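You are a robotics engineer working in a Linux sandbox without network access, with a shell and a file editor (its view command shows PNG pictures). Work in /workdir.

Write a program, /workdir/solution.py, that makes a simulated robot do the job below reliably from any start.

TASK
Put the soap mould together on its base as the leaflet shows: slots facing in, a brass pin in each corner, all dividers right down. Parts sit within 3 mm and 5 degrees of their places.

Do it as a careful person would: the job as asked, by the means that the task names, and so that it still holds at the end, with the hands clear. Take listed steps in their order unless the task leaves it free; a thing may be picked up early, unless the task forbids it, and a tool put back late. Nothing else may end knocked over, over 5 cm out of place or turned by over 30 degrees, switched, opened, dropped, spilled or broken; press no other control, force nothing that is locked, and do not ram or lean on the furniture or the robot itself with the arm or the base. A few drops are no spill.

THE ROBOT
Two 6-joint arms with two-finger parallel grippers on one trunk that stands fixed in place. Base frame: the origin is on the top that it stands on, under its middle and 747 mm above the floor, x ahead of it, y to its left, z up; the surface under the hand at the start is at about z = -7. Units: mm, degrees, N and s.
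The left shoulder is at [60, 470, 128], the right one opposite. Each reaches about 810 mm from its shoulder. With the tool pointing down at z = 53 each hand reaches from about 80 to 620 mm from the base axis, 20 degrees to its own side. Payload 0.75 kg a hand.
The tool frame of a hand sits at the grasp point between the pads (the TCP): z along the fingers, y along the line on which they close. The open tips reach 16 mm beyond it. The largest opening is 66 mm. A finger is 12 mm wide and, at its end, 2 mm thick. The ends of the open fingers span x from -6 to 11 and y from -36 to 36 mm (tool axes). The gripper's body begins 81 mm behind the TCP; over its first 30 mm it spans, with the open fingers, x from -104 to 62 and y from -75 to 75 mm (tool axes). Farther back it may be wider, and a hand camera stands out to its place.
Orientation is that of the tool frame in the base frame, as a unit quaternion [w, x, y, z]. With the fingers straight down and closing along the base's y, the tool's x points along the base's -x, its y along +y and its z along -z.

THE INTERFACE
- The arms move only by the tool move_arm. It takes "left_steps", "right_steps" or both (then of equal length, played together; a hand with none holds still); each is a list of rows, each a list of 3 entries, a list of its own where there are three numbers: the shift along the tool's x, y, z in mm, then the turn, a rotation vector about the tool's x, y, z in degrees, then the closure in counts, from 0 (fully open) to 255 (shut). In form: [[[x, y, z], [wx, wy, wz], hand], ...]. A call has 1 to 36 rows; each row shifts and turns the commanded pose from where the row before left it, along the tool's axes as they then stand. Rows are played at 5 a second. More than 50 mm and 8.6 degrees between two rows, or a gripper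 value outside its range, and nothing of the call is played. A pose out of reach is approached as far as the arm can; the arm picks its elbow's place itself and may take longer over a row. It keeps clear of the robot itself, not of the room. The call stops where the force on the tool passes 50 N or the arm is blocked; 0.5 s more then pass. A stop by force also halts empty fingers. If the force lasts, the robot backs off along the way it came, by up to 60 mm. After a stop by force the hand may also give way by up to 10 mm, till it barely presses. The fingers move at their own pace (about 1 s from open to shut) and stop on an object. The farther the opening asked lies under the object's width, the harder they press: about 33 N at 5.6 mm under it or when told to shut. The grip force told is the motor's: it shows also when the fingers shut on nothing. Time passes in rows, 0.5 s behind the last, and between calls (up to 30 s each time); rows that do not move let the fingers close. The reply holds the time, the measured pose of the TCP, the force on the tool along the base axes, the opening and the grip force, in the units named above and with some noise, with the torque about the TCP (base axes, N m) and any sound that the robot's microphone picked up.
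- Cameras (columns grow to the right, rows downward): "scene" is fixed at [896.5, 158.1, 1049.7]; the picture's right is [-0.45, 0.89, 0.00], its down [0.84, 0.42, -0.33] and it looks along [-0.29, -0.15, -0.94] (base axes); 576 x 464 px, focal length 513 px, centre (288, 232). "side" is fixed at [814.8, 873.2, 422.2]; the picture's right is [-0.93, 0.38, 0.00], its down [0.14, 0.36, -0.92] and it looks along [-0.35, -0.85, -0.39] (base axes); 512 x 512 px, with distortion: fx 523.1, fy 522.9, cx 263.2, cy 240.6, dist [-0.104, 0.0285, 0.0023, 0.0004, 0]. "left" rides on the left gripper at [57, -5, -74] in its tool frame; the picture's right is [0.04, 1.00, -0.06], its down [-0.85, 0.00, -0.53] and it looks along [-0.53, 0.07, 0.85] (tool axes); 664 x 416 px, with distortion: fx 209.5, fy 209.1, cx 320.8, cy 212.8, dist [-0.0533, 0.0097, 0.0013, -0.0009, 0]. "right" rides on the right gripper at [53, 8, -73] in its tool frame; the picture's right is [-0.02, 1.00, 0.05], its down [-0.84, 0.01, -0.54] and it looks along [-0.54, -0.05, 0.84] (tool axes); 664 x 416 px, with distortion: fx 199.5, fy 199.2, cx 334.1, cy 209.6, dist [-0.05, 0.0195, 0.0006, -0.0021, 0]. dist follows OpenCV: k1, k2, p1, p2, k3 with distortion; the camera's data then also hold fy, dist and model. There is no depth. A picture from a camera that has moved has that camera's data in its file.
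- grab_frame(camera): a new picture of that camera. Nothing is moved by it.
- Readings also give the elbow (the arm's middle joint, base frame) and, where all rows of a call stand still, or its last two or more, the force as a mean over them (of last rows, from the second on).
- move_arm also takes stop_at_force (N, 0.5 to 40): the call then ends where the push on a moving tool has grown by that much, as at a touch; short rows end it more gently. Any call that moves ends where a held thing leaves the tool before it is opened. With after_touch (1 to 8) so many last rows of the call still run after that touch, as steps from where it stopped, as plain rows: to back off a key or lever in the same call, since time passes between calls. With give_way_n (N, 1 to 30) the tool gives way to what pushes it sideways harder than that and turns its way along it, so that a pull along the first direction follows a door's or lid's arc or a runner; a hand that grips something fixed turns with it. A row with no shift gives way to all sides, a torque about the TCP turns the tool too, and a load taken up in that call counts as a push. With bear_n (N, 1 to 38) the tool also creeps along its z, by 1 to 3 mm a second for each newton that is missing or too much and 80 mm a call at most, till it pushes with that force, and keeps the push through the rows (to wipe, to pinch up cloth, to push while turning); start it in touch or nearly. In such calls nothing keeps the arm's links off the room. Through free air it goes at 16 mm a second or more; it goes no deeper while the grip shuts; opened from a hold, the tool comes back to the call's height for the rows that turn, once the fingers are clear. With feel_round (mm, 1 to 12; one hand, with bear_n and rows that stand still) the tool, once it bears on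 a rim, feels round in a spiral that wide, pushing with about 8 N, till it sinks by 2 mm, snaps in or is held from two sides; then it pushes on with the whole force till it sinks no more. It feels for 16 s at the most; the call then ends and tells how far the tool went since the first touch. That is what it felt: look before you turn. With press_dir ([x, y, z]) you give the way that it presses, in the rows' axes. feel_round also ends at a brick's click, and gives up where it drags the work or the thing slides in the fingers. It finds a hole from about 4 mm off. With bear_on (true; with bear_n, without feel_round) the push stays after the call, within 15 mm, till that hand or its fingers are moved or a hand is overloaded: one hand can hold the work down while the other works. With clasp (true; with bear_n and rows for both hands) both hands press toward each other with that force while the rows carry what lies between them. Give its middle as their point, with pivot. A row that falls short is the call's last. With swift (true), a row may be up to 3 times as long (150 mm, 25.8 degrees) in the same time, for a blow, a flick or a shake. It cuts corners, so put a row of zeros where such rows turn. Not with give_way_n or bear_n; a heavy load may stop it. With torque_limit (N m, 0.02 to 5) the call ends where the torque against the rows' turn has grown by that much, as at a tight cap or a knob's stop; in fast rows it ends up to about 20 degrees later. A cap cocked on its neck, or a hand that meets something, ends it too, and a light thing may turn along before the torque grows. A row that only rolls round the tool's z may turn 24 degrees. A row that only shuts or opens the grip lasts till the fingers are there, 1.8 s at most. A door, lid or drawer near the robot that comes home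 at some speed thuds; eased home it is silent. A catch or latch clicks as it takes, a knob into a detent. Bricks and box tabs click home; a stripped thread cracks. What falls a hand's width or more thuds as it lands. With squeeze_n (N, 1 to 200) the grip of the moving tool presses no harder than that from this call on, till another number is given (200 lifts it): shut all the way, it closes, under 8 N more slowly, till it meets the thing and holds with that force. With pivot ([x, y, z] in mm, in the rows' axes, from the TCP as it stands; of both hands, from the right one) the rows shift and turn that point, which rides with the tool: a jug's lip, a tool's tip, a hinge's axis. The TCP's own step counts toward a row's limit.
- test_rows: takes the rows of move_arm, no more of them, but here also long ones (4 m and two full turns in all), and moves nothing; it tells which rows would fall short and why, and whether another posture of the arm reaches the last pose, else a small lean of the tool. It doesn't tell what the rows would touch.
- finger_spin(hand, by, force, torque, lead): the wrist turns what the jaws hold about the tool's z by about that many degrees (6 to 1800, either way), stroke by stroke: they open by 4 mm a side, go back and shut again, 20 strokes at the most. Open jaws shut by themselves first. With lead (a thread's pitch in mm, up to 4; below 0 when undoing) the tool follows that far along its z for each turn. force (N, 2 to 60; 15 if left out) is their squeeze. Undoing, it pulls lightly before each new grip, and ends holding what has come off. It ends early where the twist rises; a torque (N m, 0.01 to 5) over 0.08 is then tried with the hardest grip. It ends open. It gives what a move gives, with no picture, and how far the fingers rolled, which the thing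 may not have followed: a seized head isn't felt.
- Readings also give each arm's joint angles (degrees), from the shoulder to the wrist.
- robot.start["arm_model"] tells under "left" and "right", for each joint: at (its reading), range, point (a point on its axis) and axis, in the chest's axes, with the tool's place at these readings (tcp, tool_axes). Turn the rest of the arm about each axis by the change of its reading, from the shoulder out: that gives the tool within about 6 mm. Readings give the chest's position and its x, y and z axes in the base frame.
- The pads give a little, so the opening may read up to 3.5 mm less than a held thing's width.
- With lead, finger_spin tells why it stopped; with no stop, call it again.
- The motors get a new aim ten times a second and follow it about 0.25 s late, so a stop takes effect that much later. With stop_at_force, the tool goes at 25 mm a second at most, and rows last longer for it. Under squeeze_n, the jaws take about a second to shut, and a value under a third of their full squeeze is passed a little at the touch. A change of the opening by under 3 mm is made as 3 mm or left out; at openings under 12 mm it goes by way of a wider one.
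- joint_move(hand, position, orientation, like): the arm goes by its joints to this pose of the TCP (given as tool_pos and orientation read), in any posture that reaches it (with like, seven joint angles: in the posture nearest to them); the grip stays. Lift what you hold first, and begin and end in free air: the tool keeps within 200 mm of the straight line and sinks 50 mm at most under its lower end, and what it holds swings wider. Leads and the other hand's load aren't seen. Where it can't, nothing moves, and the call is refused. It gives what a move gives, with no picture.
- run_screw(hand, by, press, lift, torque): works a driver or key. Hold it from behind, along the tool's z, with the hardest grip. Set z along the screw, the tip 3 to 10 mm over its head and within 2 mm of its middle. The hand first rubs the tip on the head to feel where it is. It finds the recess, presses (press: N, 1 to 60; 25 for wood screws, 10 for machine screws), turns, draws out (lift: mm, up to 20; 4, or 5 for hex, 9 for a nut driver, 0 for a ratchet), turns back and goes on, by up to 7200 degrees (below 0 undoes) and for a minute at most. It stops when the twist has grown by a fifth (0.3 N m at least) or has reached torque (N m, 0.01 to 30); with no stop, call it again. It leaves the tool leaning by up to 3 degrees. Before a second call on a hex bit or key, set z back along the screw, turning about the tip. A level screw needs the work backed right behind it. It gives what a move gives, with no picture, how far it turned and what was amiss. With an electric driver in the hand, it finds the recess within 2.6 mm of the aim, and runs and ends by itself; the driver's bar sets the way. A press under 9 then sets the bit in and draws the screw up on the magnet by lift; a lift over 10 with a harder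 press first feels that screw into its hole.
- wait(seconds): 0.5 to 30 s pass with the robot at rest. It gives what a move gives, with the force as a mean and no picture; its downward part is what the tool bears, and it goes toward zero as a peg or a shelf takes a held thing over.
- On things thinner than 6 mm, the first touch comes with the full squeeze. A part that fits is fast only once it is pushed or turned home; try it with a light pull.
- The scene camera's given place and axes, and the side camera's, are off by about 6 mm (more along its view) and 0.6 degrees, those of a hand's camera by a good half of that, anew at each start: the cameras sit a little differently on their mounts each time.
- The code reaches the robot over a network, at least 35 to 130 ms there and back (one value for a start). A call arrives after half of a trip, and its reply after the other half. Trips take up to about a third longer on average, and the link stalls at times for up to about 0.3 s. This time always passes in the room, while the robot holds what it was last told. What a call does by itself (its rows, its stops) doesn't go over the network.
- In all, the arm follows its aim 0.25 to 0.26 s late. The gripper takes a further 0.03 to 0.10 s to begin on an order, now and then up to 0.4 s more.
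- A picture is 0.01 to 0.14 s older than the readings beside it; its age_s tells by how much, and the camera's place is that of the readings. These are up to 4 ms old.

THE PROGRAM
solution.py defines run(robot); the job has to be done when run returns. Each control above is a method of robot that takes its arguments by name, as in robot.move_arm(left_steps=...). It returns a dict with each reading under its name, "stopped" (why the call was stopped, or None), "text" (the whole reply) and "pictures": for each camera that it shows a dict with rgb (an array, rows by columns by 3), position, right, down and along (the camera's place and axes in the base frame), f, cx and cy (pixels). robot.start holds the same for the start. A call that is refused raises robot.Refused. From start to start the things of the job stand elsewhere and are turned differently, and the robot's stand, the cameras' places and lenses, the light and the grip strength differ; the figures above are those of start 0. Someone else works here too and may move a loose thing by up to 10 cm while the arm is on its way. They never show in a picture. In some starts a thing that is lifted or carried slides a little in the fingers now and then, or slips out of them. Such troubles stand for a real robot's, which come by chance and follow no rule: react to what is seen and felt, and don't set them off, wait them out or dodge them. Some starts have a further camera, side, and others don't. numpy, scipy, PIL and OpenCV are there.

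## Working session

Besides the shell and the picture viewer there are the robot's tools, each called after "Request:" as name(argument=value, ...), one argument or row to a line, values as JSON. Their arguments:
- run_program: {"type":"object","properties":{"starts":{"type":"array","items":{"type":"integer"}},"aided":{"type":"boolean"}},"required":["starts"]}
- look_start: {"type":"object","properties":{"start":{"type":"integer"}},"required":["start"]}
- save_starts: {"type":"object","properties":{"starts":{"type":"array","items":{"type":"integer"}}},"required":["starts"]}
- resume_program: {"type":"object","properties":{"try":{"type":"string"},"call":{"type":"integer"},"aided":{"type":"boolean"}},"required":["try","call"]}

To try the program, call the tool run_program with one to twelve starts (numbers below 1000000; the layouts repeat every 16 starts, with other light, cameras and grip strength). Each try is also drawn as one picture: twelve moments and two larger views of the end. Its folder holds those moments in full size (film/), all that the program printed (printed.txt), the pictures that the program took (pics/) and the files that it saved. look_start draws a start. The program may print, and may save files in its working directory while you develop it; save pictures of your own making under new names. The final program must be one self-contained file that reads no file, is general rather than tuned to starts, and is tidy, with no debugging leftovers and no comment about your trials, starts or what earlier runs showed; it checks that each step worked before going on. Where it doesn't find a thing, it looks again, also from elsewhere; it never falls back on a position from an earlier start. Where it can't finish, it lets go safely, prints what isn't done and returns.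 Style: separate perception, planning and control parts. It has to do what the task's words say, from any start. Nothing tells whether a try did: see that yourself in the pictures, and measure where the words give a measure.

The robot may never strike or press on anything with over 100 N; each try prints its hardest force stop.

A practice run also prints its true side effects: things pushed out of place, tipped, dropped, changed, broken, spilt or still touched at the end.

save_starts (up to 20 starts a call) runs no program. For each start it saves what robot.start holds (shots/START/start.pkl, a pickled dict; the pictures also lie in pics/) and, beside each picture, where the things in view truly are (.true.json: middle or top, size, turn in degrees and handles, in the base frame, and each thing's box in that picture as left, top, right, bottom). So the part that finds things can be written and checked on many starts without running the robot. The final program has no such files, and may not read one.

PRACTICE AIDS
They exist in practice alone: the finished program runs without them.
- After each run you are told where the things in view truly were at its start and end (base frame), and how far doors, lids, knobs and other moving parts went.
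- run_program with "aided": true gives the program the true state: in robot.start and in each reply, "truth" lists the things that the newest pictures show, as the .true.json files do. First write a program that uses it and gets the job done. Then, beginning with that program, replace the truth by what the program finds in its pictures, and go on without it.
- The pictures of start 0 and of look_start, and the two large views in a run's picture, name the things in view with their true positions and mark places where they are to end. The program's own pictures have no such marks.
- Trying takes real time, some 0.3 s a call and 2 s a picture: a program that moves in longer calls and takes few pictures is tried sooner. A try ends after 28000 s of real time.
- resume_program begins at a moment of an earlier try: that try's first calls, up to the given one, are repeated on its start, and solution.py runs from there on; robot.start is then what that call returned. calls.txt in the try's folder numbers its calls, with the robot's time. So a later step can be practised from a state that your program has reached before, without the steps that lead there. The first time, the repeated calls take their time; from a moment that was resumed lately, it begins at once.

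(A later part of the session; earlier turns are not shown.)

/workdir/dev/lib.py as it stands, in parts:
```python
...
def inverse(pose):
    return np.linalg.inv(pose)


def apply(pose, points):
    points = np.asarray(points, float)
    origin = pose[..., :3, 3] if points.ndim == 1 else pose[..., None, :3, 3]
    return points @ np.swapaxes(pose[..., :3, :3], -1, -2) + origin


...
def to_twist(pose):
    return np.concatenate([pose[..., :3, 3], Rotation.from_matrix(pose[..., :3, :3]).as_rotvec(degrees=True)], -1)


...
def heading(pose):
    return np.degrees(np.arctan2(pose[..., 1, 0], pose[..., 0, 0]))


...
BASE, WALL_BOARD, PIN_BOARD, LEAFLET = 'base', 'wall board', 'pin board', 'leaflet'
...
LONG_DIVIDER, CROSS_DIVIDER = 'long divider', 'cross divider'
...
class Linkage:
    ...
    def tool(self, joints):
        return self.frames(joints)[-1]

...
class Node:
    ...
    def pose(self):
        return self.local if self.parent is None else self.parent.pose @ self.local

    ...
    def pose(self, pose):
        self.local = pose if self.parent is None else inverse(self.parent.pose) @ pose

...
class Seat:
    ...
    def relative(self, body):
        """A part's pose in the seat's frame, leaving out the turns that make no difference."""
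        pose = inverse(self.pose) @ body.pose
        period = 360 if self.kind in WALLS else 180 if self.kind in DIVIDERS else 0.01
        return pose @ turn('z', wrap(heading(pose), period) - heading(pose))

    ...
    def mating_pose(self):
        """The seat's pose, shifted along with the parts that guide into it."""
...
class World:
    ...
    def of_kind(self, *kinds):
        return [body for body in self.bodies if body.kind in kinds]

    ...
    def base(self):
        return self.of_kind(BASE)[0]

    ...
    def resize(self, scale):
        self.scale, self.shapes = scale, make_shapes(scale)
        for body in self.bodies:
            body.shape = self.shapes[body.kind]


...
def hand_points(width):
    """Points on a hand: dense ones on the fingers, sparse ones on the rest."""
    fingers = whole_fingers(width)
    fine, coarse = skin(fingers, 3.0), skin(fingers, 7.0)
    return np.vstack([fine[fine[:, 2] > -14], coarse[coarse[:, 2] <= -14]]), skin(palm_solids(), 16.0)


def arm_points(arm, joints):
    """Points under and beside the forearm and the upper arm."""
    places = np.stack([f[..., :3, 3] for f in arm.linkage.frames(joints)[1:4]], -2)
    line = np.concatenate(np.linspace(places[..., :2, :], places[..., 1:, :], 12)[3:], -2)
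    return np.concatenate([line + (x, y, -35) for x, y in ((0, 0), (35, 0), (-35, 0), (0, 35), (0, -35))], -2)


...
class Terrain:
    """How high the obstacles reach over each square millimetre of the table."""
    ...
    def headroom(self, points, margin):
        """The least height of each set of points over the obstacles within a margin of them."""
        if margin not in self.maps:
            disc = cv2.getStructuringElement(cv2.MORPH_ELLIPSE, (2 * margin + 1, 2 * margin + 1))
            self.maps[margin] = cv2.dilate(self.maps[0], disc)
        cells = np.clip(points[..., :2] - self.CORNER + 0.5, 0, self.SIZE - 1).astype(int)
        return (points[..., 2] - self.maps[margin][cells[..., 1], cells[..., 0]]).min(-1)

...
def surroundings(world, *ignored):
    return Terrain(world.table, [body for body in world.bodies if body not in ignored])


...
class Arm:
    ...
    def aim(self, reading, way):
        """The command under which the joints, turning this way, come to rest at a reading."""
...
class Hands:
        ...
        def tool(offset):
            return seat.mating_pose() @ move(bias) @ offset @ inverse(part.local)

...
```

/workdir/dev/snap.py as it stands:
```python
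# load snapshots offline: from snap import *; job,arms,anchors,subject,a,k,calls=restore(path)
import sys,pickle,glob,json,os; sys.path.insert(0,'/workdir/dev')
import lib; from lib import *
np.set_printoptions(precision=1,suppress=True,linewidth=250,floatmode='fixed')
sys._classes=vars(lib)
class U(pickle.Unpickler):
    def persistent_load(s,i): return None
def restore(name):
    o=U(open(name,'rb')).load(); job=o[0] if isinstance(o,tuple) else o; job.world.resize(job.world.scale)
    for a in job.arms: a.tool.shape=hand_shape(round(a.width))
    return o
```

```bash
cd /workdir && sed -n 120,155p runs/016_start20/log.txt | cut -c1-200; echo; grep -n -B14 -A3 "long divider or the mould" runs/016_start21/log.txt | cut -c1-200; cat runs/016_start20/printed.txt | tail -5
```

```text
 279   573   known: ll(178,-87,130;0) bb(436,-23,13;0) wb(465,-393,-2;0) pb(489,258,13;0) lw(358,-30,49;0) lw(511,-16,48;1) sw(424,103,50;1) sw(447,-148,50;0) ld(457,-386,26;0) cd(479,258,35;0) cd(447
 279   573 FETCH pin
 279   573  PICK cost 0.0
 279   573   PICK left pin@[586.9 280.1 43.4] g(pad[0.0 0.0 66.6] z[0.2 0.0 -1.0] x[1.0 -0.0 0.2] w18.9)
 281   583    o051 ev 0.88 0.75 d [-0.3 -0.6 0.0 0.1 -0.0 0.0] r 1
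 286   588    o052 ev 0.42 0.75 d [-0.1 -0.1 0.0 0.0 -0.0 0.0] r 1
 287   590    TAKE pin@[586.5 279.4 43.4] g(pad[0.0 0.0 66.6] z[0.2 0.0 -1.0] x[1.0 -0.0 0.2] w18.9)
 288   592      width 17.40 inhand [-0.4 0.0 -0.2 0.0 -0.3 -0.0]
 290   594    o053 ev 0.63 0.72 d [-0.9 0.2 -0.6 -0.1 -0.1 -0.0] r 1
 290   594 DELIVER left
 290   594  INSERT left seat(pin -121,-74)
 292   604   POST_WATCHER left seat(pin -121,-74)
 293   610     dist [234, 238] q [-49.4 16.4 81.9 -6.8 73.4 -142.9]
 295   610   o054 ev 0.66 0.74 d [-0.8 0.9 1.0 -2.1 0.6 -0.2] r 4 2 rel [-0.4 -4.4 65.9 -2.4 -0.3 -0.0]
 298   612   o055 ev 0.71 0.73 d [0.2 0.1 -0.1 -0.4 -1.0 -0.0] r 5 2 rel [-1.6 -2.3 63.7 -0.5 1.1 0.0]
 301   614   o056 ev 0.72 0.76 d [-0.1 -0.1 0.0 -0.2 0.3 -0.0] r 5 2 rel [0.4 -1.8 63.5 -0.0 -0.3 -0.0]
 304   617   o057 ev 0.77 0.75 d [0.5 -0.2 -0.2 0.5 -2.4 0.1] r 4 2 rel [2.3 0.5 56.6 1.1 1.0 -0.0]
 307   618   o058 ev 0.69 0.78 d [-0.1 -0.1 0.3 0.5 -0.1 0.1] r 5 2 rel [0.3 1.3 69.7 1.7 1.5 -0.0]
 313   624   o059 ev 0.69 0.75 d [0.7 0.0 -0.9 -0.2 -0.8 -0.0] r 5 2 rel [-2.6 -4.2 65.3 -0.3 1.0 0.0]
 316   626   o060 ev 0.76 0.75 d [0.1 0.0 -0.1 -0.2 -0.6 -0.0] r 5 2 rel [-1.1 -4.0 63.5 -0.3 0.6 0.0]
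 319   627   o061 ev 0.75 0.77 d [-0.4 -0.1 0.5 -0.2 0.6 -0.0] r 5 2 rel [-0.0 -3.3 62.6 -0.3 -0.6 0.0]
 322   630   o062 ev 0.75 0.78 d [0.9 0.0 -0.5 -0.2 -3.0 0.0] r 5 2 rel [0.9 -2.8 56.9 0.3 1.5 -0.0]
 325   632   o063 ev 0.79 0.78 d [-0.1 0.2 0.4 0.3 -0.5 0.0] r 5 2 rel [-1.3 -2.8 69.3 0.7 2.1 -0.0]
 329   635   o064 ev 0.76 0.78 d [0.0 -0.1 -0.1 -0.0 -0.1 -0.0] r 5 2 rel [-1.4 -2.4 63.2 0.1 -0.0 -0.0]
 332   638   o065 ev 0.78 0.78 d [0.4 -0.1 -0.2 -0.2 -1.3 0.0] r 5 2 rel [1.1 -2.5 56.7 0.1 0.3 -0.0]
 335   640   o066 ev 0.76 0.77 d [-0.3 0.1 1.1 -0.3 -1.0 -0.0] r 4 2 rel [-0.6 -2.7 70.3 -0.1 1.5 0.0]
 338   641   o067 ev 0.75 0.79 d [0.2 -0.1 -0.8 0.1 0.2 0.0] r 4 2 rel [-1.8 -1.8 63.8 -0.1 -0.1 -0.0]
 341   644   o068 ev 0.71 0.79 d [0.5 -0.1 -0.4 0.0 -1.4 0.1] r 4 2 rel [1.0 -2.2 56.8 0.2 0.1 -0.0]
 344   646   o069 ev 0.77 0.76 d [-0.5 0.1 1.6 -0.4 -1.1 -0.1] r 5 2 rel [-0.7 -4.4 67.9 -0.3 1.4 0.0]
 344   646   TROUBLE the pin does not go in
 346   657 END cpu 96 lw[1.4 -0.1 0.3] lw[1.6 1.0 1.1] sw[0.8 0.5 0.3] sw[2.3 -1.0 0.7] pp- pp- pp- pp- ld- cd- cd- cd- cd-

234- 509   955   POST_WATCHER right seat(long divider 0,0)
235- 510   960     dist [167, 225] q [54.8 41.4 48.5 -16.3 62.1 33.1]
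236- 512   960   o105 ev 0.58 0.70 d [-0.9 1.8 2.1 0.7 -0.3 0.2] r 2 2 rel [-3.5 -1.5 72.8 -0.6 1.7 -0.1]
237- 518   966   o106 ev 0.39 0.68 d [-0.1 -0.2 -1.2 0.6 -0.1 -0.2] r 2 3 rel [-1.1 -0.9 40.7 0.7 1.4 0.2]
238- 524   973   o107 ev 0.42 0.69 d [0.1 0.1 0.2 -0.0 0.1 -0.1] r 2 3 rel [-3.0 -1.1 47.9 -0.0 1.9 0.3]
239- 530   980   o108 ev 0.45 0.70 d [0.4 -0.1 -0.3 0.2 -0.1 0.1] r 2 3 rel [0.7 -1.5 27.8 0.2 0.2 0.2]
240- 534   984   o109 ev 0.31 0.73 d [0.7 0.4 0.4 1.0 -0.2 -0.0] r 1 2 rel [2.3 -3.0 6.9 1.2 0.1 0.6]
241- 535   990   press -3.00 moved [-0.1 -0.2 -1.0]
242- 537   990   o110 ev 0.32 0.69 d [-0.0 0.2 0.3 0.5 -0.1 -0.2] r 1 2 rel [2.1 -2.5 6.0 1.7 -0.0 0.5]
243- 538   995   press -6.00 moved [0.0 -0.3 -1.6]
244- 540   995   o111 ev 0.36 0.69 d [0.3 0.5 0.1 1.2 -0.2 -0.2] r 1 2 rel [2.0 -1.3 4.6 3.1 -0.2 0.4]
245- 541  1000   press -12.00 moved [0.1 -0.1 -1.9]
246- 543  1000   o112 ev 0.34 0.68 d [0.2 0.1 0.3 0.4 0.0 0.0] r 1 2 rel [2.1 -0.8 3.0 3.6 -0.1 0.3]
247- 546  1004   o113 ev 0.39 0.10 d [0.5 -0.0 -0.2 0.2 -2.0 -0.4] r 1 2 rel [12.4 1.9 21.6 5.3 -1.6 0.3]
248: 546  1004   TROUBLE the long divider or the mould is not where it should be
249- 548  1016 END cpu 126 lw[2.0 0.5 0.5] lw[1.0 -0.3 0.3] sw[2.9 0.5 3.0] sw[2.9 1.9 2.7] pp[5.0 1.6 3.9] pp[1.8 1.0 1.9] pp[0.5 0.9 0.0] pp[1.4 0.3 0.0] ld- cd- cd- cd- cd-
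the pin is not where it was
the pin is not where it was
the pin is not where it was
the pin does not go in
```

```bash
cd /workdir && for s in 16 17 18 19 21 23; do echo == $s; awk '/INSERT.*pin/{p=1} /FETCH|TAKE_STOCK/{p=0} p' runs/016_start$s/log.txt | cut -c1-150; done | head -150
```

```text
== 16
 295   529  INSERT left seat(pin -121,74)
 296   534   POST_WATCHER left seat(pin -121,74)
 297   540     dist [224, 189] q [-59.4 37.5 46.3 -2.4 78.0 4.6]
 299   540   o060 ev 0.66 0.69 d [-0.6 -0.0 0.8 -0.7 4.5 0.0] r 1 1 rel [2.6 4.4 76.7 3.9 -1.7 0.1]
 305   544   o061 ev 0.59 0.72 d [-0.0 -0.0 0.1 -0.0 -0.8 -0.1] r 1 1 rel [-1.8 -1.1 63.7 -0.9 0.3 0.0]
 311   549   o062 ev 0.64 0.72 d [0.1 -0.0 -0.1 -0.2 0.4 0.0] r 1 1 rel [-0.3 0.1 67.3 0.1 -0.3 0.0]
 317   554   o063 ev 0.60 0.72 d [0.4 0.2 -0.3 0.3 -0.7 -0.1] r 1 1 rel [-1.4 -0.2 64.2 -0.5 0.5 0.0]
 320   557   o064 ev 0.59 0.71 d [0.2 0.3 -0.1 0.6 0.5 -0.2] r 1 1 rel [-3.1 -2.8 59.7 -0.8 0.9 0.0]
 323   559   o065 ev 0.58 0.71 d [0.2 0.2 -0.2 0.2 -0.9 -0.2] r 1 1 rel [-3.4 -2.2 62.2 -0.6 1.0 0.0]
 329   564   o066 ev 0.59 0.71 d [-0.4 -0.1 0.3 -0.1 1.0 0.0] r 1 1 rel [0.3 3.0 62.1 1.3 -0.4 0.0]
 335   570   o067 ev 0.61 0.72 d [0.0 0.0 0.1 -0.1 0.4 -0.0] r 1 1 rel [0.5 1.8 64.6 0.3 -0.1 -0.0]
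 338   572   o068 ev 0.59 0.72 d [-0.3 -0.2 0.2 0.2 0.9 -0.1] r 1 1 rel [-1.6 1.9 49.9 1.0 -0.2 0.0]
 342   581   o069 ev 0.52 0.73 d [-0.7 0.2 0.7 0.0 0.0 -0.0] r 1 1 rel [-5.5 -4.2 34.8 0.1 0.0 0.0]
 343   585   press -3.00 moved [-1.3 -0.1 0.3]
 345   585   o070 ev 0.57 0.73 d [0.1 0.1 0.0 0.0 -0.0 -0.0] r 1 1 rel [-6.2 -3.2 35.0 0.0 0.0 0.0]
 346   589   press -6.00 moved [-0.4 0.0 0.0]
 348   589   o071 ev 0.57 0.73 d [0.0 -0.1 -0.0 -0.0 -0.0 -0.0] r 1 0 rel [-6.5 -3.2 35.0 -0.0 -0.0 -0.0]
 349   594   press -12.00 moved [-0.7 -0.2 -0.3]
 351   594   o072 ev 0.55 0.73 d [-0.3 0.4 0.2 0.0 -0.0 0.0] r 1 1 rel [-6.8 -2.6 35.1 -0.0 -0.0 -0.0]
 354   596   o073 ev 0.53 0.74 d [-1.2 0.3 1.0 -0.1 2.0 0.0] r 2 1 rel [-5.6 -1.8 73.4 1.8 -0.8 0.0]
 360   602   o074 ev 0.58 0.75 d [-0.0 -0.1 0.3 -0.0 -0.1 0.0] r 1 1 rel [-0.3 1.8 65.8 -0.2 -0.2 0.0]
 363   605   o075 ev 0.57 0.68 d [-0.9 0.2 1.3 0.2 3.0 -0.1] r 3 1 rel [0.2 3.6 53.8 3.0 -0.7 0.0]
 367   611   o076 ev 0.60 0.58 d [0.3 0.3 0.2 -0.0 -0.0 0.0] r 3 2 rel [1.4 2.9 3.5 -0.2 0.1 -0.0]
 368   615   press -3.00 moved [-0.2 -0.2 -0.7]
 370   615   o077 ev 0.65 0.60 d [0.1 0.3 0.1 -0.0 -0.0 0.0] r 2 1 rel [1.7 3.1 2.8 -0.1 0.0 0.0]
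 371   619   press -6.00 moved [0.1 -0.4 -0.2]
 373   619   o078 ev 0.62 0.64 d [-0.1 0.2 0.2 -0.0 -0.0 0.0] r 3 1 rel [1.7 3.1 3.0 0.1 -0.1 0.0]
 374   624   press -12.00 moved [-0.1 -0.1 -0.1]
 376   624   o079 ev 0.70 0.65 d [-0.2 -0.2 -0.2 -0.0 -0.0 0.0] r 3 1 rel [1.3 3.0 2.7 0.0 -0.0 -0.0]
 379   627   o080 ev 0.56 0.77 d [0.2 -0.1 -0.4 -0.1 -2.9 0.1] r 2 1 rel [-0.1 0.4 72.2 -3.2 0.8 0.0]
 385   632   o081 ev 0.57 0.75 d [0.5 0.1 -0.2 -0.3 -1.2 0.1] r 1 1 rel [2.0 -0.4 64.0 -1.1 -0.1 -0.0]
 391   637   o082 ev 0.60 0.75 d [0.4 0.2 -0.3 0.0 0.9 -0.1] r 1 1 rel [2.1 -0.2 66.2 0.6 -0.2 0.0]
 394   640   o083 ev 0.60 0.74 d [0.2 0.2 -0.4 1.0 -0.4 -0.4] r 1 1 rel [-0.1 1.1 50.9 0.5 1.1 -0.0]
 398   645   o084 ev 0.65 0.73 d [0.1 0.7 0.6 0.0 0.0 0.0] r 1 1 rel [0.3 -0.6 1.9 -0.0 0.0 -0.0]
 399   650   press -3.00 moved [-1.1 -0.2 -0.0]
 401   650   o085 ev 0.72 0.70 d [0.2 0.1 -0.3 0.0 0.0 0.0] r 1 1 rel [0.1 0.5 1.9 0.2 0.0 -0.0]
 402   654   press -6.00 moved [-0.2 0.3 -0.2]
 404   654   o086 ev 0.65 0.70 d [0.1 0.3 -0.1 0.0 0.0 0.0] r 1 1 rel [0.5 0.6 1.5 -0.0 0.0 0.0]
 408   658   o087 ev 0.87 0.74 d [-0.8 0.1 -0.9 0.0 0.0 0.0] r 1 1 rel [0.0 1.3 0.6 0.0 0.0 0.0]
== 17
== 18
 249   481  INSERT left seat(pin 121,74)
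 250   488   POST_WATCHER left seat(pin 121,74)
 251   494     dist [211, 238] q [-38.7 35.4 51.8 -26.7 88.4 79.8]
 253   494   o045 ev 0.75 0.83 d [0.6 -0.3 -1.3 -0.1 2.3 -0.2] r 1 1 rel [0.5 -1.0 75.9 -0.5 -2.2 -0.0]
 259   500   o046 ev 0.72 0.80 d [0.0 0.0 -0.0 -0.3 -0.2 0.1] r 1 1 rel [1.0 -1.0 63.5 -0.2 0.1 -0.0]
 263   502   o047 ev 0.74 0.81 d [0.0 -0.0 0.0 0.1 0.1 0.0] r 2 1 rel [-0.0 -0.3 64.1 0.2 -0.4 -0.0]
 266   505   o048 ev 0.71 0.78 d [0.0 -0.1 0.0 0.3 0.2 -0.4] r 1 1 rel [0.5 -1.2 52.6 0.2 -0.3 -0.0]
 270   510   o049 ev 0.69 0.73 d [-0.1 -0.5 -0.1 0.0 -0.0 -0.0] r 1 2 rel [-0.2 -1.0 1.5 -0.0 -0.1 0.0]
 271   515   press -3.00 moved [-0.3 0.5 -0.1]
 273   515   o050 ev 0.67 0.73 d [-0.2 -0.3 -0.2 0.0 0.0 0.0] r 1 2 rel [-0.3 -0.6 1.3 0.1 0.0 0.0]
 277   520   o051 ev 0.89 0.77 d [-0.5 0.7 -0.4 -0.0 -0.0 0.0] r 1 1 rel [0.2 0.0 0.9 -0.0 -0.0 0.0]
 316   596  INSERT left seat(pin -121,74)
 318   609   POST_WATCHER left seat(pin -121,74)
 319   615     dist [184, 198] q [-69.1 44.7 44.8 12.2 41.8 -16.3]
 321   615   o061 ev 0.75 0.74 d [0.6 -0.2 -1.3 0.2 2.0 -0.2] r 1 1 rel [0.6 2.7 74.5 1.7 -0.7 0.0]
 327   620   o062 ev 0.62 0.73 d [-0.1 0.0 0.0 -0.0 -0.0 -0.0] r 1 1 rel [-0.2 -0.1 65.0 0.1 -0.2 0.0]
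 330   623   o063 ev 0.62 0.69 d [-0.1 0.0 0.2 0.3 0.3 -0.0] r 1 1 rel [0.0 -1.2 49.7 0.3 -0.2 -0.0]
 334   630   o064 ev 0.54 0.68 d [-0.6 0.6 -1.2 0.0 0.0 -0.0] r 2 1 rel [-1.8 -1.9 18.6 -0.3 -0.1 -0.0]
 335   634   press -3.00 moved [-1.2 1.6 -3.6]
 337   634   o065 ev 0.49 0.68 d [0.3 -0.6 0.2 -0.0 -0.0 -0.0] r 2 1 rel [-0.4 -0.2 15.6 0.1 -0.1 -0.0]
 338   639   press -6.00 moved [-1.2 2.3 -4.7]
 340   639   o066 ev 0.45 0.69 d [-0.1 -0.1 0.5 -0.0 0.0 -0.0] r 2 1 rel [0.7 1.7 11.5 0.0 0.0 0.0]
 341   643   press -12.00 moved [-1.4 1.5 -3.2]
 343   643   o067 ev 0.56 0.61 d [0.1 0.2 0.2 -0.0 -0.0 -0.0] r 2 1 rel [2.5 3.6 8.6 0.1 -0.1 0.0]
 346   647   o068 ev 0.81 0.74 d [-0.2 0.1 -0.2 0.4 -3.0 -0.1] r 1 1 rel [-1.0 2.4 71.5 -1.7 2.3 0.0]
 352   652   o069 ev 0.70 0.74 d [-0.1 -0.1 0.2 -0.1 0.1 0.0] r 1 1 rel [-1.4 0.4 65.3 0.3 0.1 0.0]
 355   655   o070 ev 0.70 0.71 d [-0.2 -0.0 0.3 0.5 0.7 0.3] r 1 1 rel [-3.3 -0.2 50.3 0.8 -0.2 0.0]
 356   657   !! stops so far: 1 | stopped in row 3 (left hand): the arm was blocked (forearm on something outside); the commanded pose is now the meas
 356   657   TROUBLE the left arm stopped: stopped in row 3 (left hand): the arm was blocked (forearm on something outside); the commanded pose is now
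 357   659 !! stops so far: 1
 358   661 !! stops so far: 1
 402   758  INSERT left seat(pin -121,74)
 403   766   !! stops so far: 1
 403   766   POST_WATCHER left seat(pin -121,74)
 404   775    !! stops so far: 1
 405   777    !! stops so far: 1
 405   777     dist [183, 196] q [-63.4 43.8 46.9 -20.0 39.7 24.6]
 407   777   o078 ev 0.73 0.74 d [0.8 -0.5 -1.5 -0.0 -0.9 0.2] r 1 1 rel [-2.4 2.8 75.8 -0.3 1.1 0.0]
 408   779   !! stops so far: 1
 410   779   o079 ev 0.73 0.73 d [-0.2 -0.0 0.3 0.1 0.3 0.1] r 1 1 rel [0.1 0.6 64.2 0.2 -0.6 -0.0]
 411   780   !! stops so far: 1
 412   782   !! stops so far: 1
 413   783   !! stops so far: 1
 414   784   !! stops so far: 1
 416   784   o080 ev 0.74 0.74 d [-0.1 0.0 0.1 0.3 0.1 0.1] r 1 1 rel [-0.4 -0.2 65.6 -0.2 -0.1 -0.0]
 417   787   !! stops so far: 1
 419   787   o081 ev 0.68 0.69 d [0.0 0.0 -0.1 0.3 0.3 0.2] r 1 1 rel [0.6 -0.3 47.3 0.3 -0.4 -0.0]
 420   791   !! stops so far: 1
 421   793   !! stops so far: 1
 423   793   o082 ev 0.60 0.56 d [-0.2 0.4 0.1 -0.0 -0.0 0.0] r 2 1 rel [-1.1 -1.5 8.6 -0.3 -0.0 -0.0]
 424   797   !! stops so far: 1
 424   797   press -3.00 moved [-1.0 1.4 -2.6]
 426   797   o083 ev 0.51 0.57 d [0.1 -0.2 -0.0 -0.0 -0.0 0.0] r 2 1 rel [-0.4 -0.0 6.0 0.0 -0.1 -0.0]
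 427   802   !! stops so far: 1
 427   802   press -6.00 moved [-1.4 1.2 -4.4]
 429   802   o084 ev 0.44 0.58 d [0.6 -1.0 -0.6 0.0 0.0 0.0] r 2 1 rel [-0.0 1.0 1.3 0.2 -0.2 -0.0]
 430   805   !! stops so far: 1
 431   807   !! stops so far: 1
 433   807   o085 ev 0.81 0.68 d [0.0 0.5 -0.5 -0.0 -0.0 -0.0] r 2 1 rel [0.3 0.8 0.8 -0.0 -0.0 0.0]
 434   815   !! stops so far: 1
 435   817   !! stops so far: 1
 463   869  INSERT right seat(pin -121,-74)
 464   872   !! stops so far: 1
 464   872   POST_WATCHER right seat(pin -121,-74)
 465   878    !! stops so far: 1
 465   878     dist [219, 286] q [23.1 16.6 80.5 16.5 70.3 -51.8]
 467   878   o092 ev 0.58 0.78 d [-0.1 -0.1 0.4 0.6 1.7 -0.2] r 1 1 rel [-2.9 2.6 73.1 -0.5 1.6 0.0]
 468   880   !! stops so far: 1
 469   881   !! stops so far: 1
 470   882   !! stops so far: 1
 471   884   !! stops so far: 1
 473   884   o093 ev 0.59 0.79 d [-0.3 -0.1 0.5 0.1 0.8 0.0] r 1 1 rel [1.0 -1.4 67.8 -0.1 0.5 -0.0]
 474   886   !! stops so far: 1
 475   887   !! stops so far: 1
 477   887   o094 ev 0.65 0.79 d [-0.3 0.1 0.5 -0.1 0.3 0.0] r 1 1 rel [-1.2 1.3 64.7 0.1 0.4 -0.0]
 478   890   !! stops so far: 1
 480   890   o095 ev 0.70 0.78 d [0.5 0.1 -1.0 0.1 -0.8 -0.0] r 1 1 rel [-0.6 0.1 50.5 -0.1 -0.5 -0.0]
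 481   894   !! stops so far: 1
 482   895   !! stops so far: 1
 484   895   o096 ev 0.60 0.73 d [-0.5 -0.7 0.5 -0.0 0.0 0.0] r 1 1 rel [-0.7 -0.4 0.9 0.0 0.1 -0.0]
 485   897   !! stops so far: 1
 486   900   !! stops so far: 1
 488   900   o097 ev 0.57 0.76 d [0.2 0.5 -0.5 0.0 -0.0 -0.0] r 0 1 rel [-0.0 -0.4 0.4 -0.0 -0.0 -0.0]
 489   906   !! stops so far: 1
== 19
 273   565  INSERT left seat(pin -121,74)
 274   573   POST_WATCHER left seat(pin -121,74)
 275   579     dist [215, 285] q [-47.1 22.8 73.6 -1.0 84.7 149.4]
 277   579   o051 ev 0.81 0.71 d [-0.0 0.1 -0.2 -0.4 0.5 0.0] r 1 1 rel [0.9 -0.8 68.1 -0.8 -0.5 -0.0]
 282   583   o052 ev 0.76 0.72 d [0.4 -0.0 -0.9 -0.3 -0.5 0.0] r 1 1 rel [0.2 -2.0 59.2 -0.4 0.4 -0.0]
 286   585   o053 ev 0.76 0.70 d [0.3 0.0 -0.5 -0.2 -0.3 0.0] r 1 1 rel [0.3 -1.9 58.5 -0.2 0.3 0.0]
 289   588   o054 ev 0.76 0.74 d [-0.3 -0.1 0.6 -0.1 0.4 0.0] r 1 1 rel [0.1 -1.2 41.0 -0.0 -0.3 0.0]
 293   593   o055 ev 0.55 0.71 d [0.4 0.0 -0.5 0.0 -0.0 -0.0] r 2 1 rel [0.8 -0.5 1.4 -0.2 0.1 -0.0]
 294   597   press -3.00 moved [-0.0 0.4 0.1]
 296   597   o056 ev 0.59 0.69 d [-0.0 -0.2 -0.1 -0.0 -0.0 -0.0] r 2 1 rel [0.7 -0.1 1.1 -0.0 -0.0 -0.0]
 300   600   o057 ev 0.72 0.72 d [-0.3 0.5 -0.1 -0.0 0.0 -0.0] r 2 1 rel [0.3 0.3 1.0 0.0 0.0 -0.0]
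 313   627  INSERT left seat(pin -121,-74)
 314   634   POST_WATCHER left seat(pin -121,-74)
 315   640     dist [208, 237] q [-57.6 39.4 46.3 -6.6 88.9 49.0]
 317   640   o061 ev 0.66 0.77 d [0.1 -0.1 -0.3 -1.2 1.2 0.1] r 1 2 rel [2.0 1.1 66.0 1.5 -1.2 0.0]
 323   644   o062 ev 0.68 0.77 d [0.2 -0.1 -0.3 -0.0 -0.5 -0.0] r 1 2 rel [1.1 -1.3 57.9 -0.8 -0.0 0.0]
 329   650   o063 ev 0.64 0.76 d [0.1 -0.1 -0.3 0.2 -0.3 -0.0] r 1 2 rel [0.2 -1.2 57.3 -0.2 0.2 0.0]
 332   652   o064 ev 0.71 0.76 d [-0.1 -0.1 0.3 -0.4 0.3 0.0] r 1 2 rel [0.3 -1.0 44.5 0.4 -0.5 0.0]
 336   657   o065 ev 0.83 0.72 d [0.6 -0.4 -0.7 0.0 -0.0 -0.0] r 1 2 rel [0.7 -0.6 1.4 -0.1 -0.1 0.0]
 337   662   press -3.00 moved [0.1 0.4 -0.1]
 339   662   o066 ev 0.77 0.74 d [0.2 0.0 -0.1 0.0 -0.0 0.0] r 1 2 rel [0.8 0.0 1.5 0.1 -0.0 -0.0]
 340   666   press -6.00 moved [-0.0 -0.0 0.0]
 342   666   o067 ev 0.83 0.74 d [-0.2 -0.3 -0.4 0.0 -0.0 0.0] r 1 2 rel [0.6 -0.4 1.1 0.1 0.0 -0.0]
```

```bash
cd /workdir && cat crop.py; python -c "
import cv2
im=cv2.imread('runs/016_start20/o062.jpg'); print(im.shape); cv2.imwrite('v/a.png',cv2.resize(im,None,fx=.65,fy=.65,interpolation=cv2.INTER_AREA))"
```

```text
import sys,cv2,numpy as np
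# crop.py out scale cols file:x0,y0,x1,y1 ...
out=sys.argv[1]; sc=float(sys.argv[2]); cols=int(sys.argv[3]); ims=[]
for a in sys.argv[4:]:
    f,b=a.split(':'); x0,y0,x1,y1=map(int,b.split(','))
    ims.append(cv2.resize(cv2.imread(f)[y0:y1,x0:x1],None,fx=sc,fy=sc,interpolation=cv2.INTER_CUBIC))
H=max(i.shape[0] for i in ims);W=max(i.shape[1] for i in ims)
ims=[cv2.copyMakeBorder(i,0,H-i.shape[0],0,W-i.shape[1],0) for i in ims]
while len(ims)%cols: ims.append(ims[0]*0)
cv2.imwrite(out,np.vstack([np.hstack(ims[i:i+cols]) for i in range(0,len(ims),cols)]))
(832, 2656, 3)
```

View /workdir/v/a.png

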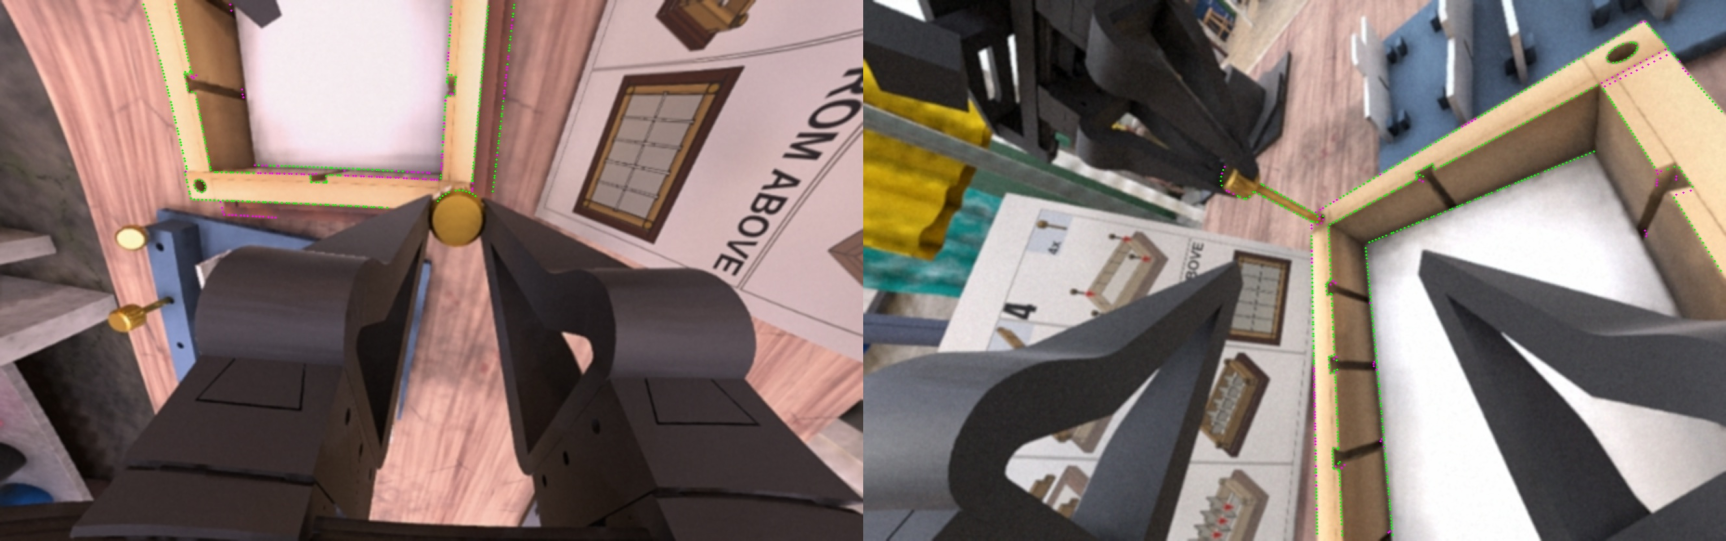

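```bash
cd /workdir && ls runs/016_start20/pics | sed -n 1,3p; grep -n "^3[12][0-9]" runs/016_start20/calls.txt | cut -c1-100 | head -20; python crop.py v/a.png 4 2 runs/016_start20/o062.jpg:600,220,800,400 runs/016_start20/o062.jpg:1900,240,2100,420 runs/016_start20/o061.jpg:600,220,800,400 runs/016_start20/o061.jpg:1900,240,2100,420
```

```text
000_left.json
000_left.png
000_right.json
310:310 622.7 s move_arm
311:311 623.9 s move_arm
312:312 624.0 s grab_frame
313:313 624.1 s grab_frame
314:314 625.5 s move_arm
315:315 625.6 s grab_frame
316:316 625.8 s grab_frame
317:317 627.0 s move_arm
318:318 627.1 s grab_frame
319:319 627.3 s grab_frame
320:320 629.9 s move_arm
321:321 630.0 s grab_frame
322:322 630.1 s grab_frame
323:323 631.8 s move_arm
324:324 631.9 s grab_frame
325:325 632.0 s grab_frame
326:326 633.5 s move_arm
327:327 634.7 s move_arm
328:328 634.8 s grab_frame
329:329 634.9 s grab_frame
```

View /workdir/v/a.png

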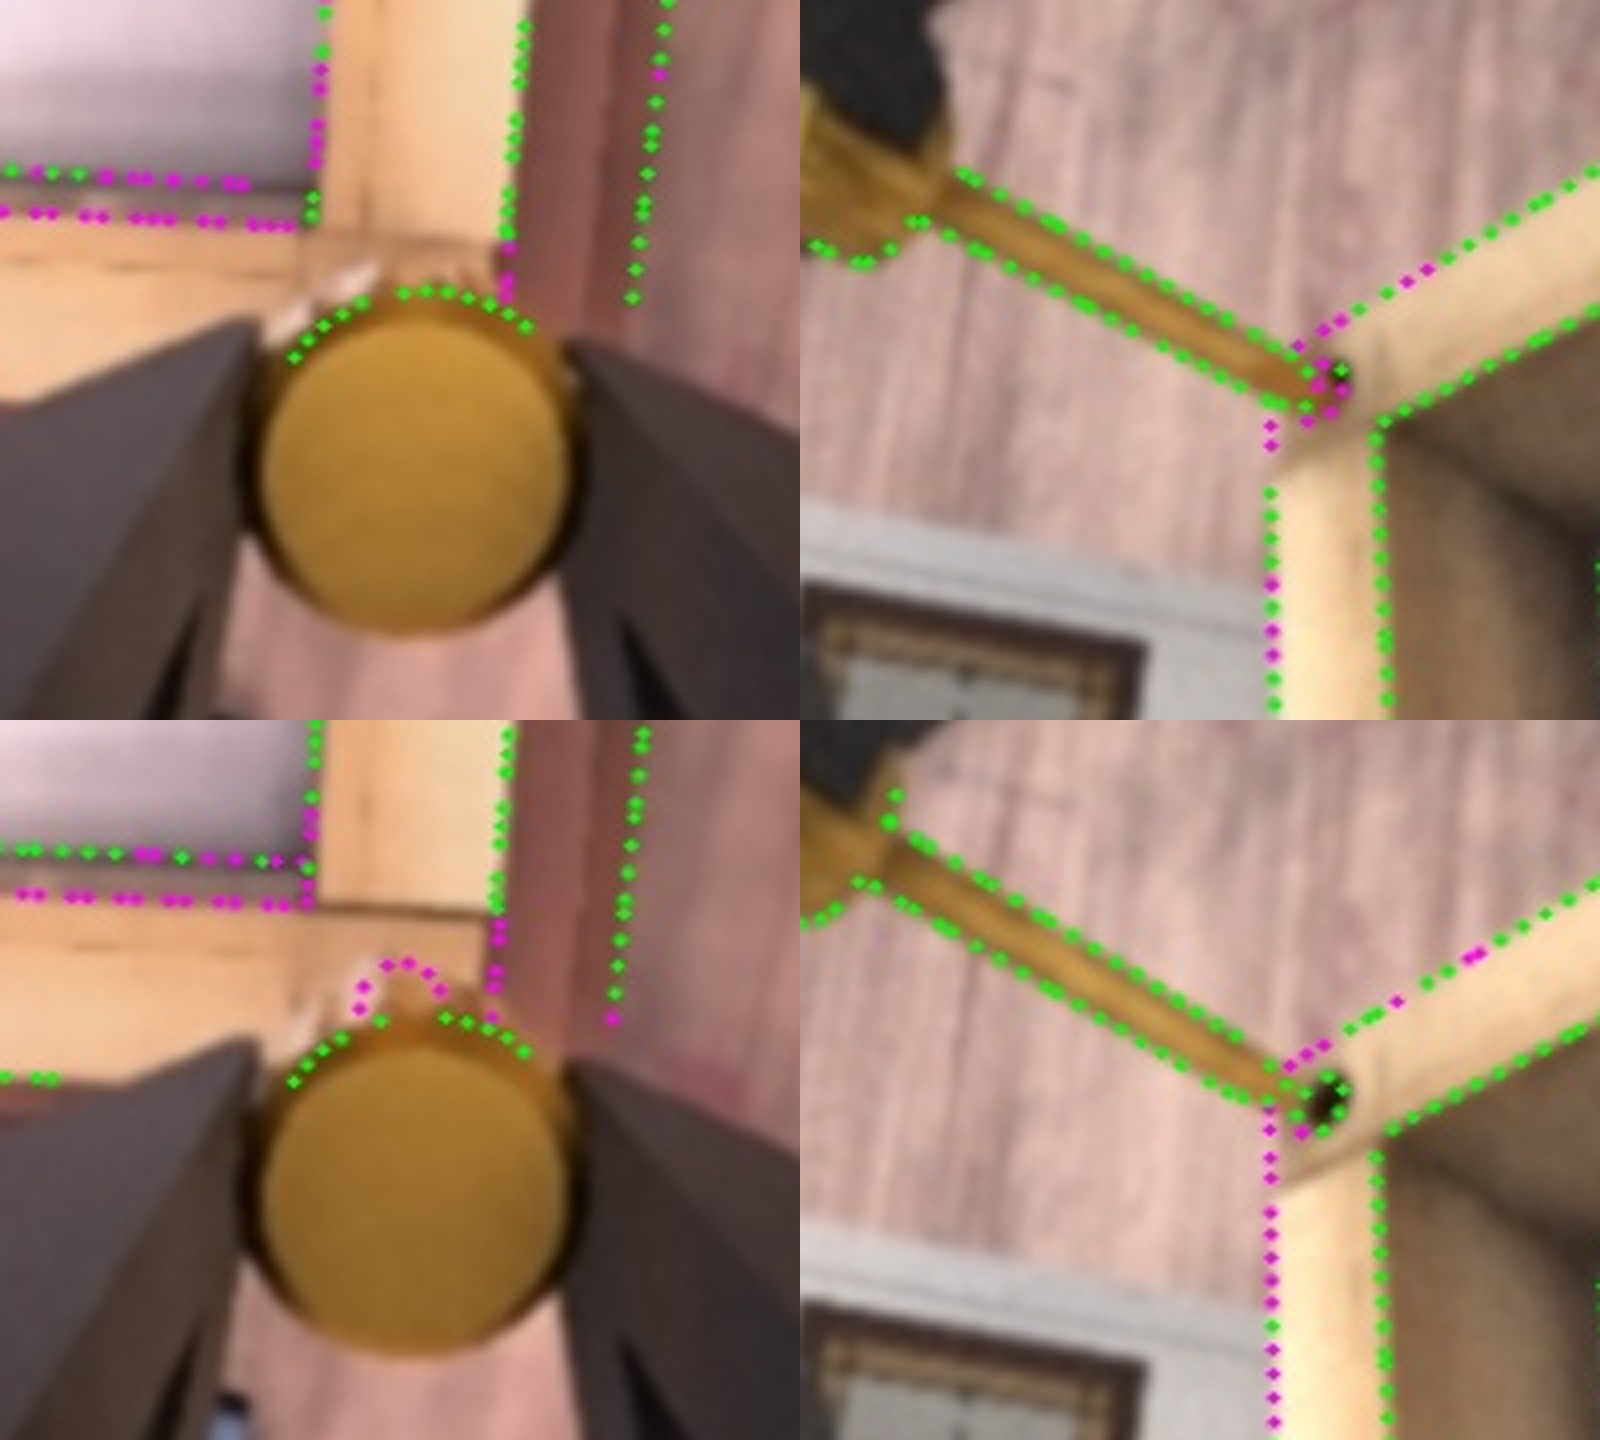

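```bash
cd /workdir && sed -n 222,234p runs/016_start21/log.txt | cut -c1-170; python -c "
import cv2,numpy as np
im=np.vstack([cv2.imread(f'runs/016_start21/o{n}.jpg') for n in (109,113)]); cv2.imwrite('v/a.png',cv2.resize(im,None,fx=.65,fy=.65,interpolation=cv2.INTER_AREA))"
```

```text
 490   922   o100 ev 0.63 0.64 d [0.1 -0.3 -0.4 -0.0 -0.0 -0.0] r 3 3 rel [0.2 0.9 0.1 -0.3 0.0 0.0]
 494   926   o101 ev 0.61 0.66 d [0.1 -0.1 0.1 -0.0 0.0 -0.0] r 4 3 rel [0.2 1.4 0.3 -0.0 0.0 -0.0]
 495   932 FETCH long divider
 495   932  PICK cost 0.3
 495   932   PICK right long divider@[455.5 -251.0 29.4] g(pad[0.0 0.0 28.2] z[-0.5 0.0 -0.9] x[0.9 -0.0 -0.5] w3.9)
 497   938    o102 ev 0.83 0.73 d [0.9 2.2 0.3 -0.9 -0.2 -0.2] r 3
 502   943    o103 ev 0.80 0.71 d [-0.0 0.3 0.1 -0.1 -0.0 0.0] r 3
 505   947    TAKE long divider@[456.4 -248.5 29.8] g(pad[0.0 0.0 28.2] z[-0.5 0.0 -0.9] x[0.9 -0.0 -0.5] w3.9)
 506   949      width 3.10 inhand [0.5 0.0 -0.8 -0.0 0.1 0.0]
 508   951    o104 ev 0.57 0.66 d [0.1 0.4 0.1 0.2 0.4 0.3] r 3
 508   951 DELIVER right
 508   951  INSERT right seat(long divider 0,0)
 509   955   POST_WATCHER right seat(long divider 0,0)
```

View /workdir/v/a.png

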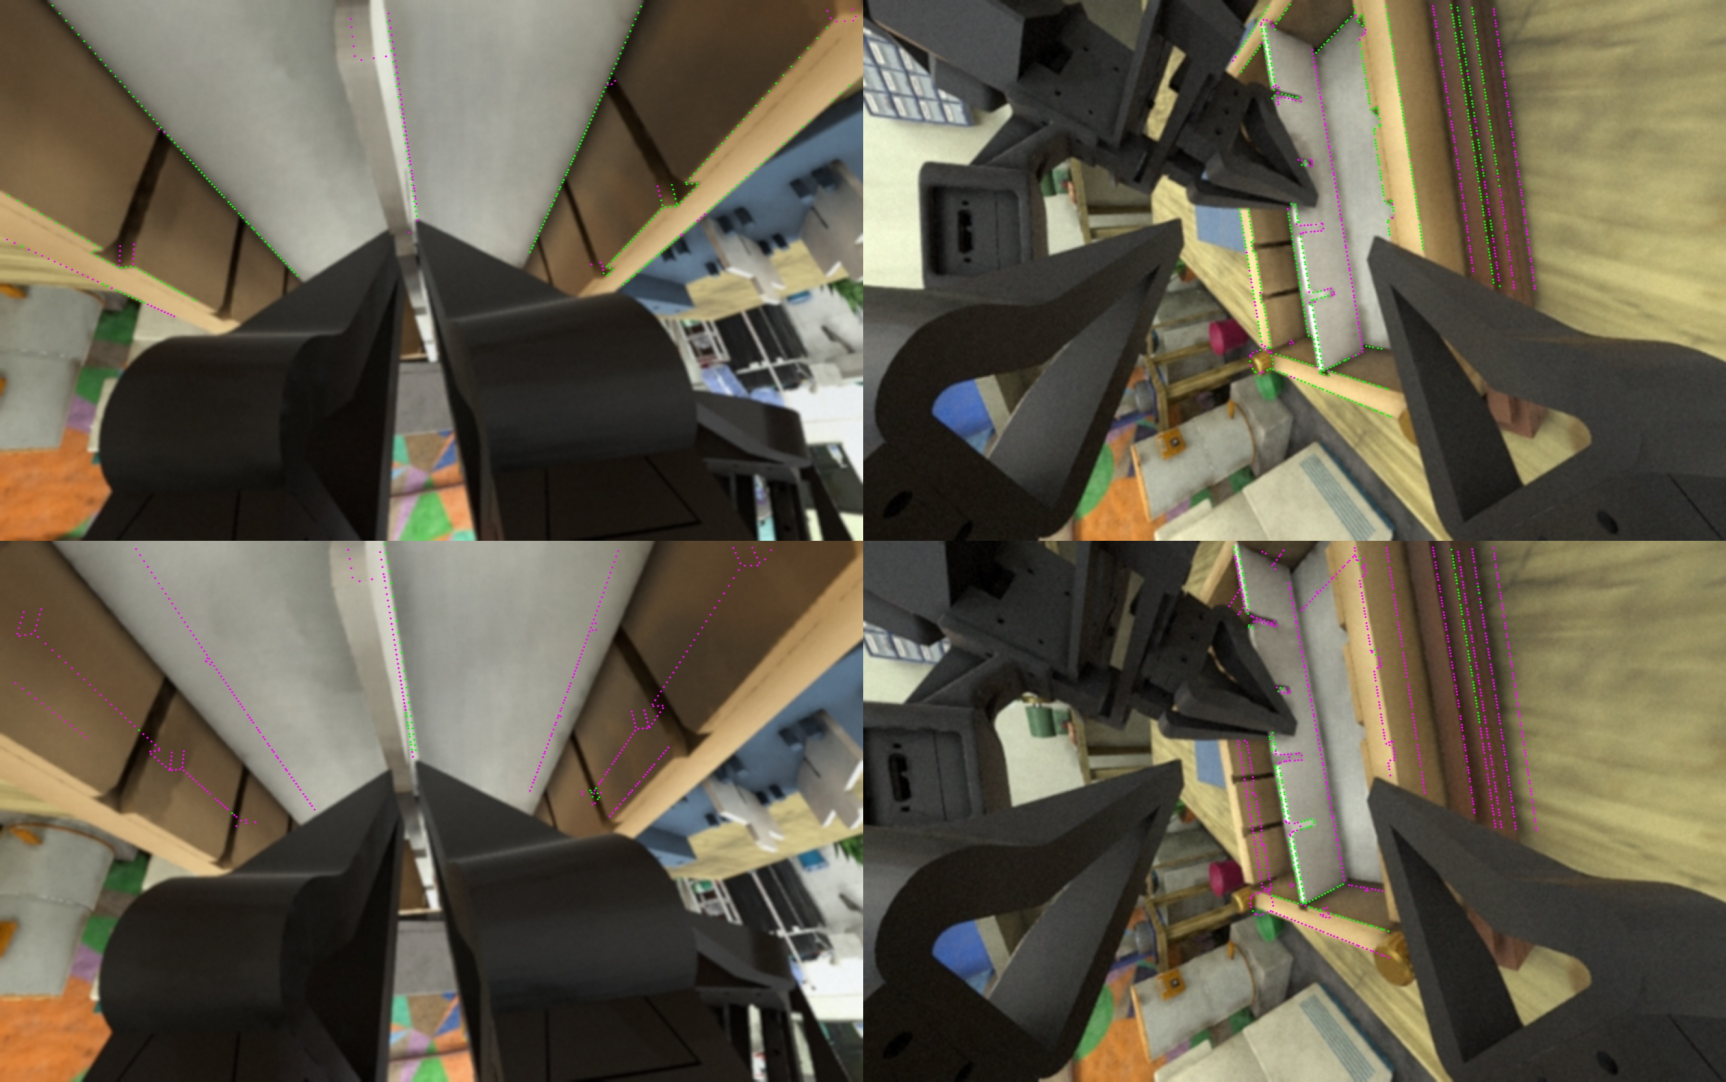

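```bash
cd /workdir/dev && export OMP_NUM_THREADS=1 OPENBLAS_NUM_THREADS=1 && cat > t1.py <<'E'
from snap import *
for n in range(106,114):
    job,arms,anchors,subject,a,k,calls=restore(f'../runs/016_start21/s{n}.pkl')
    w=job.world; arm=arms[0]; T=Terrain(w.table,w.of_kind(LEAFLET)); seat=[s for s in w.seats if s.kind==LONG_DIVIDER][0]
    T2=surroundings(w,arm.load); f,p=(apply(arm.tool.pose,x) for x in hand_points(4))
    print(n,calls,'forearm',T.headroom(arm_points(arm,arm.joints),0).round(),'palm',T2.headroom(p,3).round(),'fing',T2.headroom(f,1).round(),'w',arm.width,'lag',(arm.command-arm.aim(arm.reading,arm.way)).round(2)*10,'rel',to_twist(seat.relative(arm.load)),'mate',to_twist(inverse(seat.pose)@seat.mating_pose()),'base',w.base.pose[:3,3],heading(w.base.pose).round(1))
E
python t1.py; ls ../runs/016_start21/ | grep -v "^[os][0-9]\|^job"
```

```text
106 516 forearm 146.0 palm 71.0 fing 61.0 w 3.1 lag [-0.0 -2.7 -3.4 -0.2  3.3 -0.8] rel [-1.5 -1.7 39.4  0.1  1.4  0.4] mate [-0.0 -1.6  0.0 -0.0  0.0  0.3] base [466.5  21.6  29.0] -154.6
107 522 forearm 147.0 palm 78.0 fing 68.0 w 3.1 lag [ 0.4  1.1 -0.2  0.6  0.9 -0.4] rel [-3.0 -1.0 48.1 -0.1  2.0  0.3] mate [ 0.0 -1.6  0.0  0.0 -0.0  0.3] base [466.4  21.7  29.0] -154.5
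108 528 forearm 145.0 palm 61.0 fing 48.0 w 3.1 lag [-0.6 -1.4  2.2  2.1 -1.4 -1.3] rel [-0.2 -1.8 27.8  0.1  0.1  0.3] mate [ 0.0 -1.6  0.0  0.0  0.0  0.3] base [466.5  21.6  29.0] -154.5
109 532 forearm 144.0 palm 40.0 fing 27.0 w 3.1 lag [-3.5  8.6 -0.4  0.8 -7.5  0.1] rel [ 1.9 -3.7  6.5  0.1  0.2  0.5] mate [-0.8 -1.5  0.0 -0.0  0.0  0.3] base [466.8  21.9  29.0] -154.6
110 535 forearm 144.0 palm 38.0 fing 26.0 w 3.1 lag [ 1.6  7.1  1.4  4.8  5.5 -1.8] rel [ 2.5 -2.8  5.9  1.2  0.0  0.6] mate [-0.6 -1.5 -0.0 -0.0  0.0  0.3] base [466.8  21.9  29.0] -154.6
111 538 forearm 144.0 palm 36.0 fing 24.0 w 3.1 lag [ 1.6  7.6 -1.3  6.1  8.6 -3.1] rel [ 2.2 -2.3  4.4  1.7  0.0  0.5] mate [-0.0 -1.6  0.0 -0.0 -0.0  0.2] base [466.6  21.8  29.0] -154.6
112 541 forearm 144.0 palm 34.0 fing 22.0 w 3.1 lag [ 1.5  6.2  0.9  6.0  6.8 -3.0] rel [ 2.0 -1.1  2.7  3.1 -0.2  0.3] mate [ 0.5 -1.6  0.0 -0.0  0.0  0.2] base [466.3  21.6  29.0] -154.6
113 544 forearm 144.0 palm 60.0 fing 41.0 w 3.1 lag [ -1.5 -17.0 -15.4  -4.1  -5.8  -2.6] rel [12.3  1.5 21.8  5.0 -3.6  0.2] mate [ 0.6 -1.5  0.0 -0.0  0.0  0.2] base [466.3  21.6  29.0] -154.6
calls.txt
film
film.png
log.txt
pics
printed.txt
solution.py
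```

```bash
cd /workdir && ls runs/016_start21/pics | grep png | tail -14 | tr '\n' ' '; python - <<'E'
import glob,cv2,numpy as np
fs=sorted(glob.glob('runs/016_start21/pics/*_left.png'))[-6:]
print(fs)
ims=[]
for f in (fs[0],fs[1],fs[4]):
    im=cv2.imread(f); ims.append(np.vstack([cv2.resize(im[0:80,270:400],None,fx=4.5,fy=4.5,interpolation=cv2.INTER_CUBIC),cv2.resize(im[215:325,290:420],None,fx=4.5,fy=4.5,interpolation=cv2.INTER_CUBIC)]))
cv2.imwrite('v/a.png',np.hstack(ims))
E
```

```text
570_right.png 571_left.png 576_right.png 577_left.png 580_right.png 581_left.png 584_right.png 585_left.png 587_right.png 588_left.png 590_right.png 591_left.png 593_right.png 594_left.png ['runs/016_start21/pics/577_left.png', 'runs/016_start21/pics/581_left.png', 'runs/016_start21/pics/585_left.png', 'runs/016_start21/pics/588_left.png', 'runs/016_start21/pics/591_left.png', 'runs/016_start21/pics/594_left.png']
```

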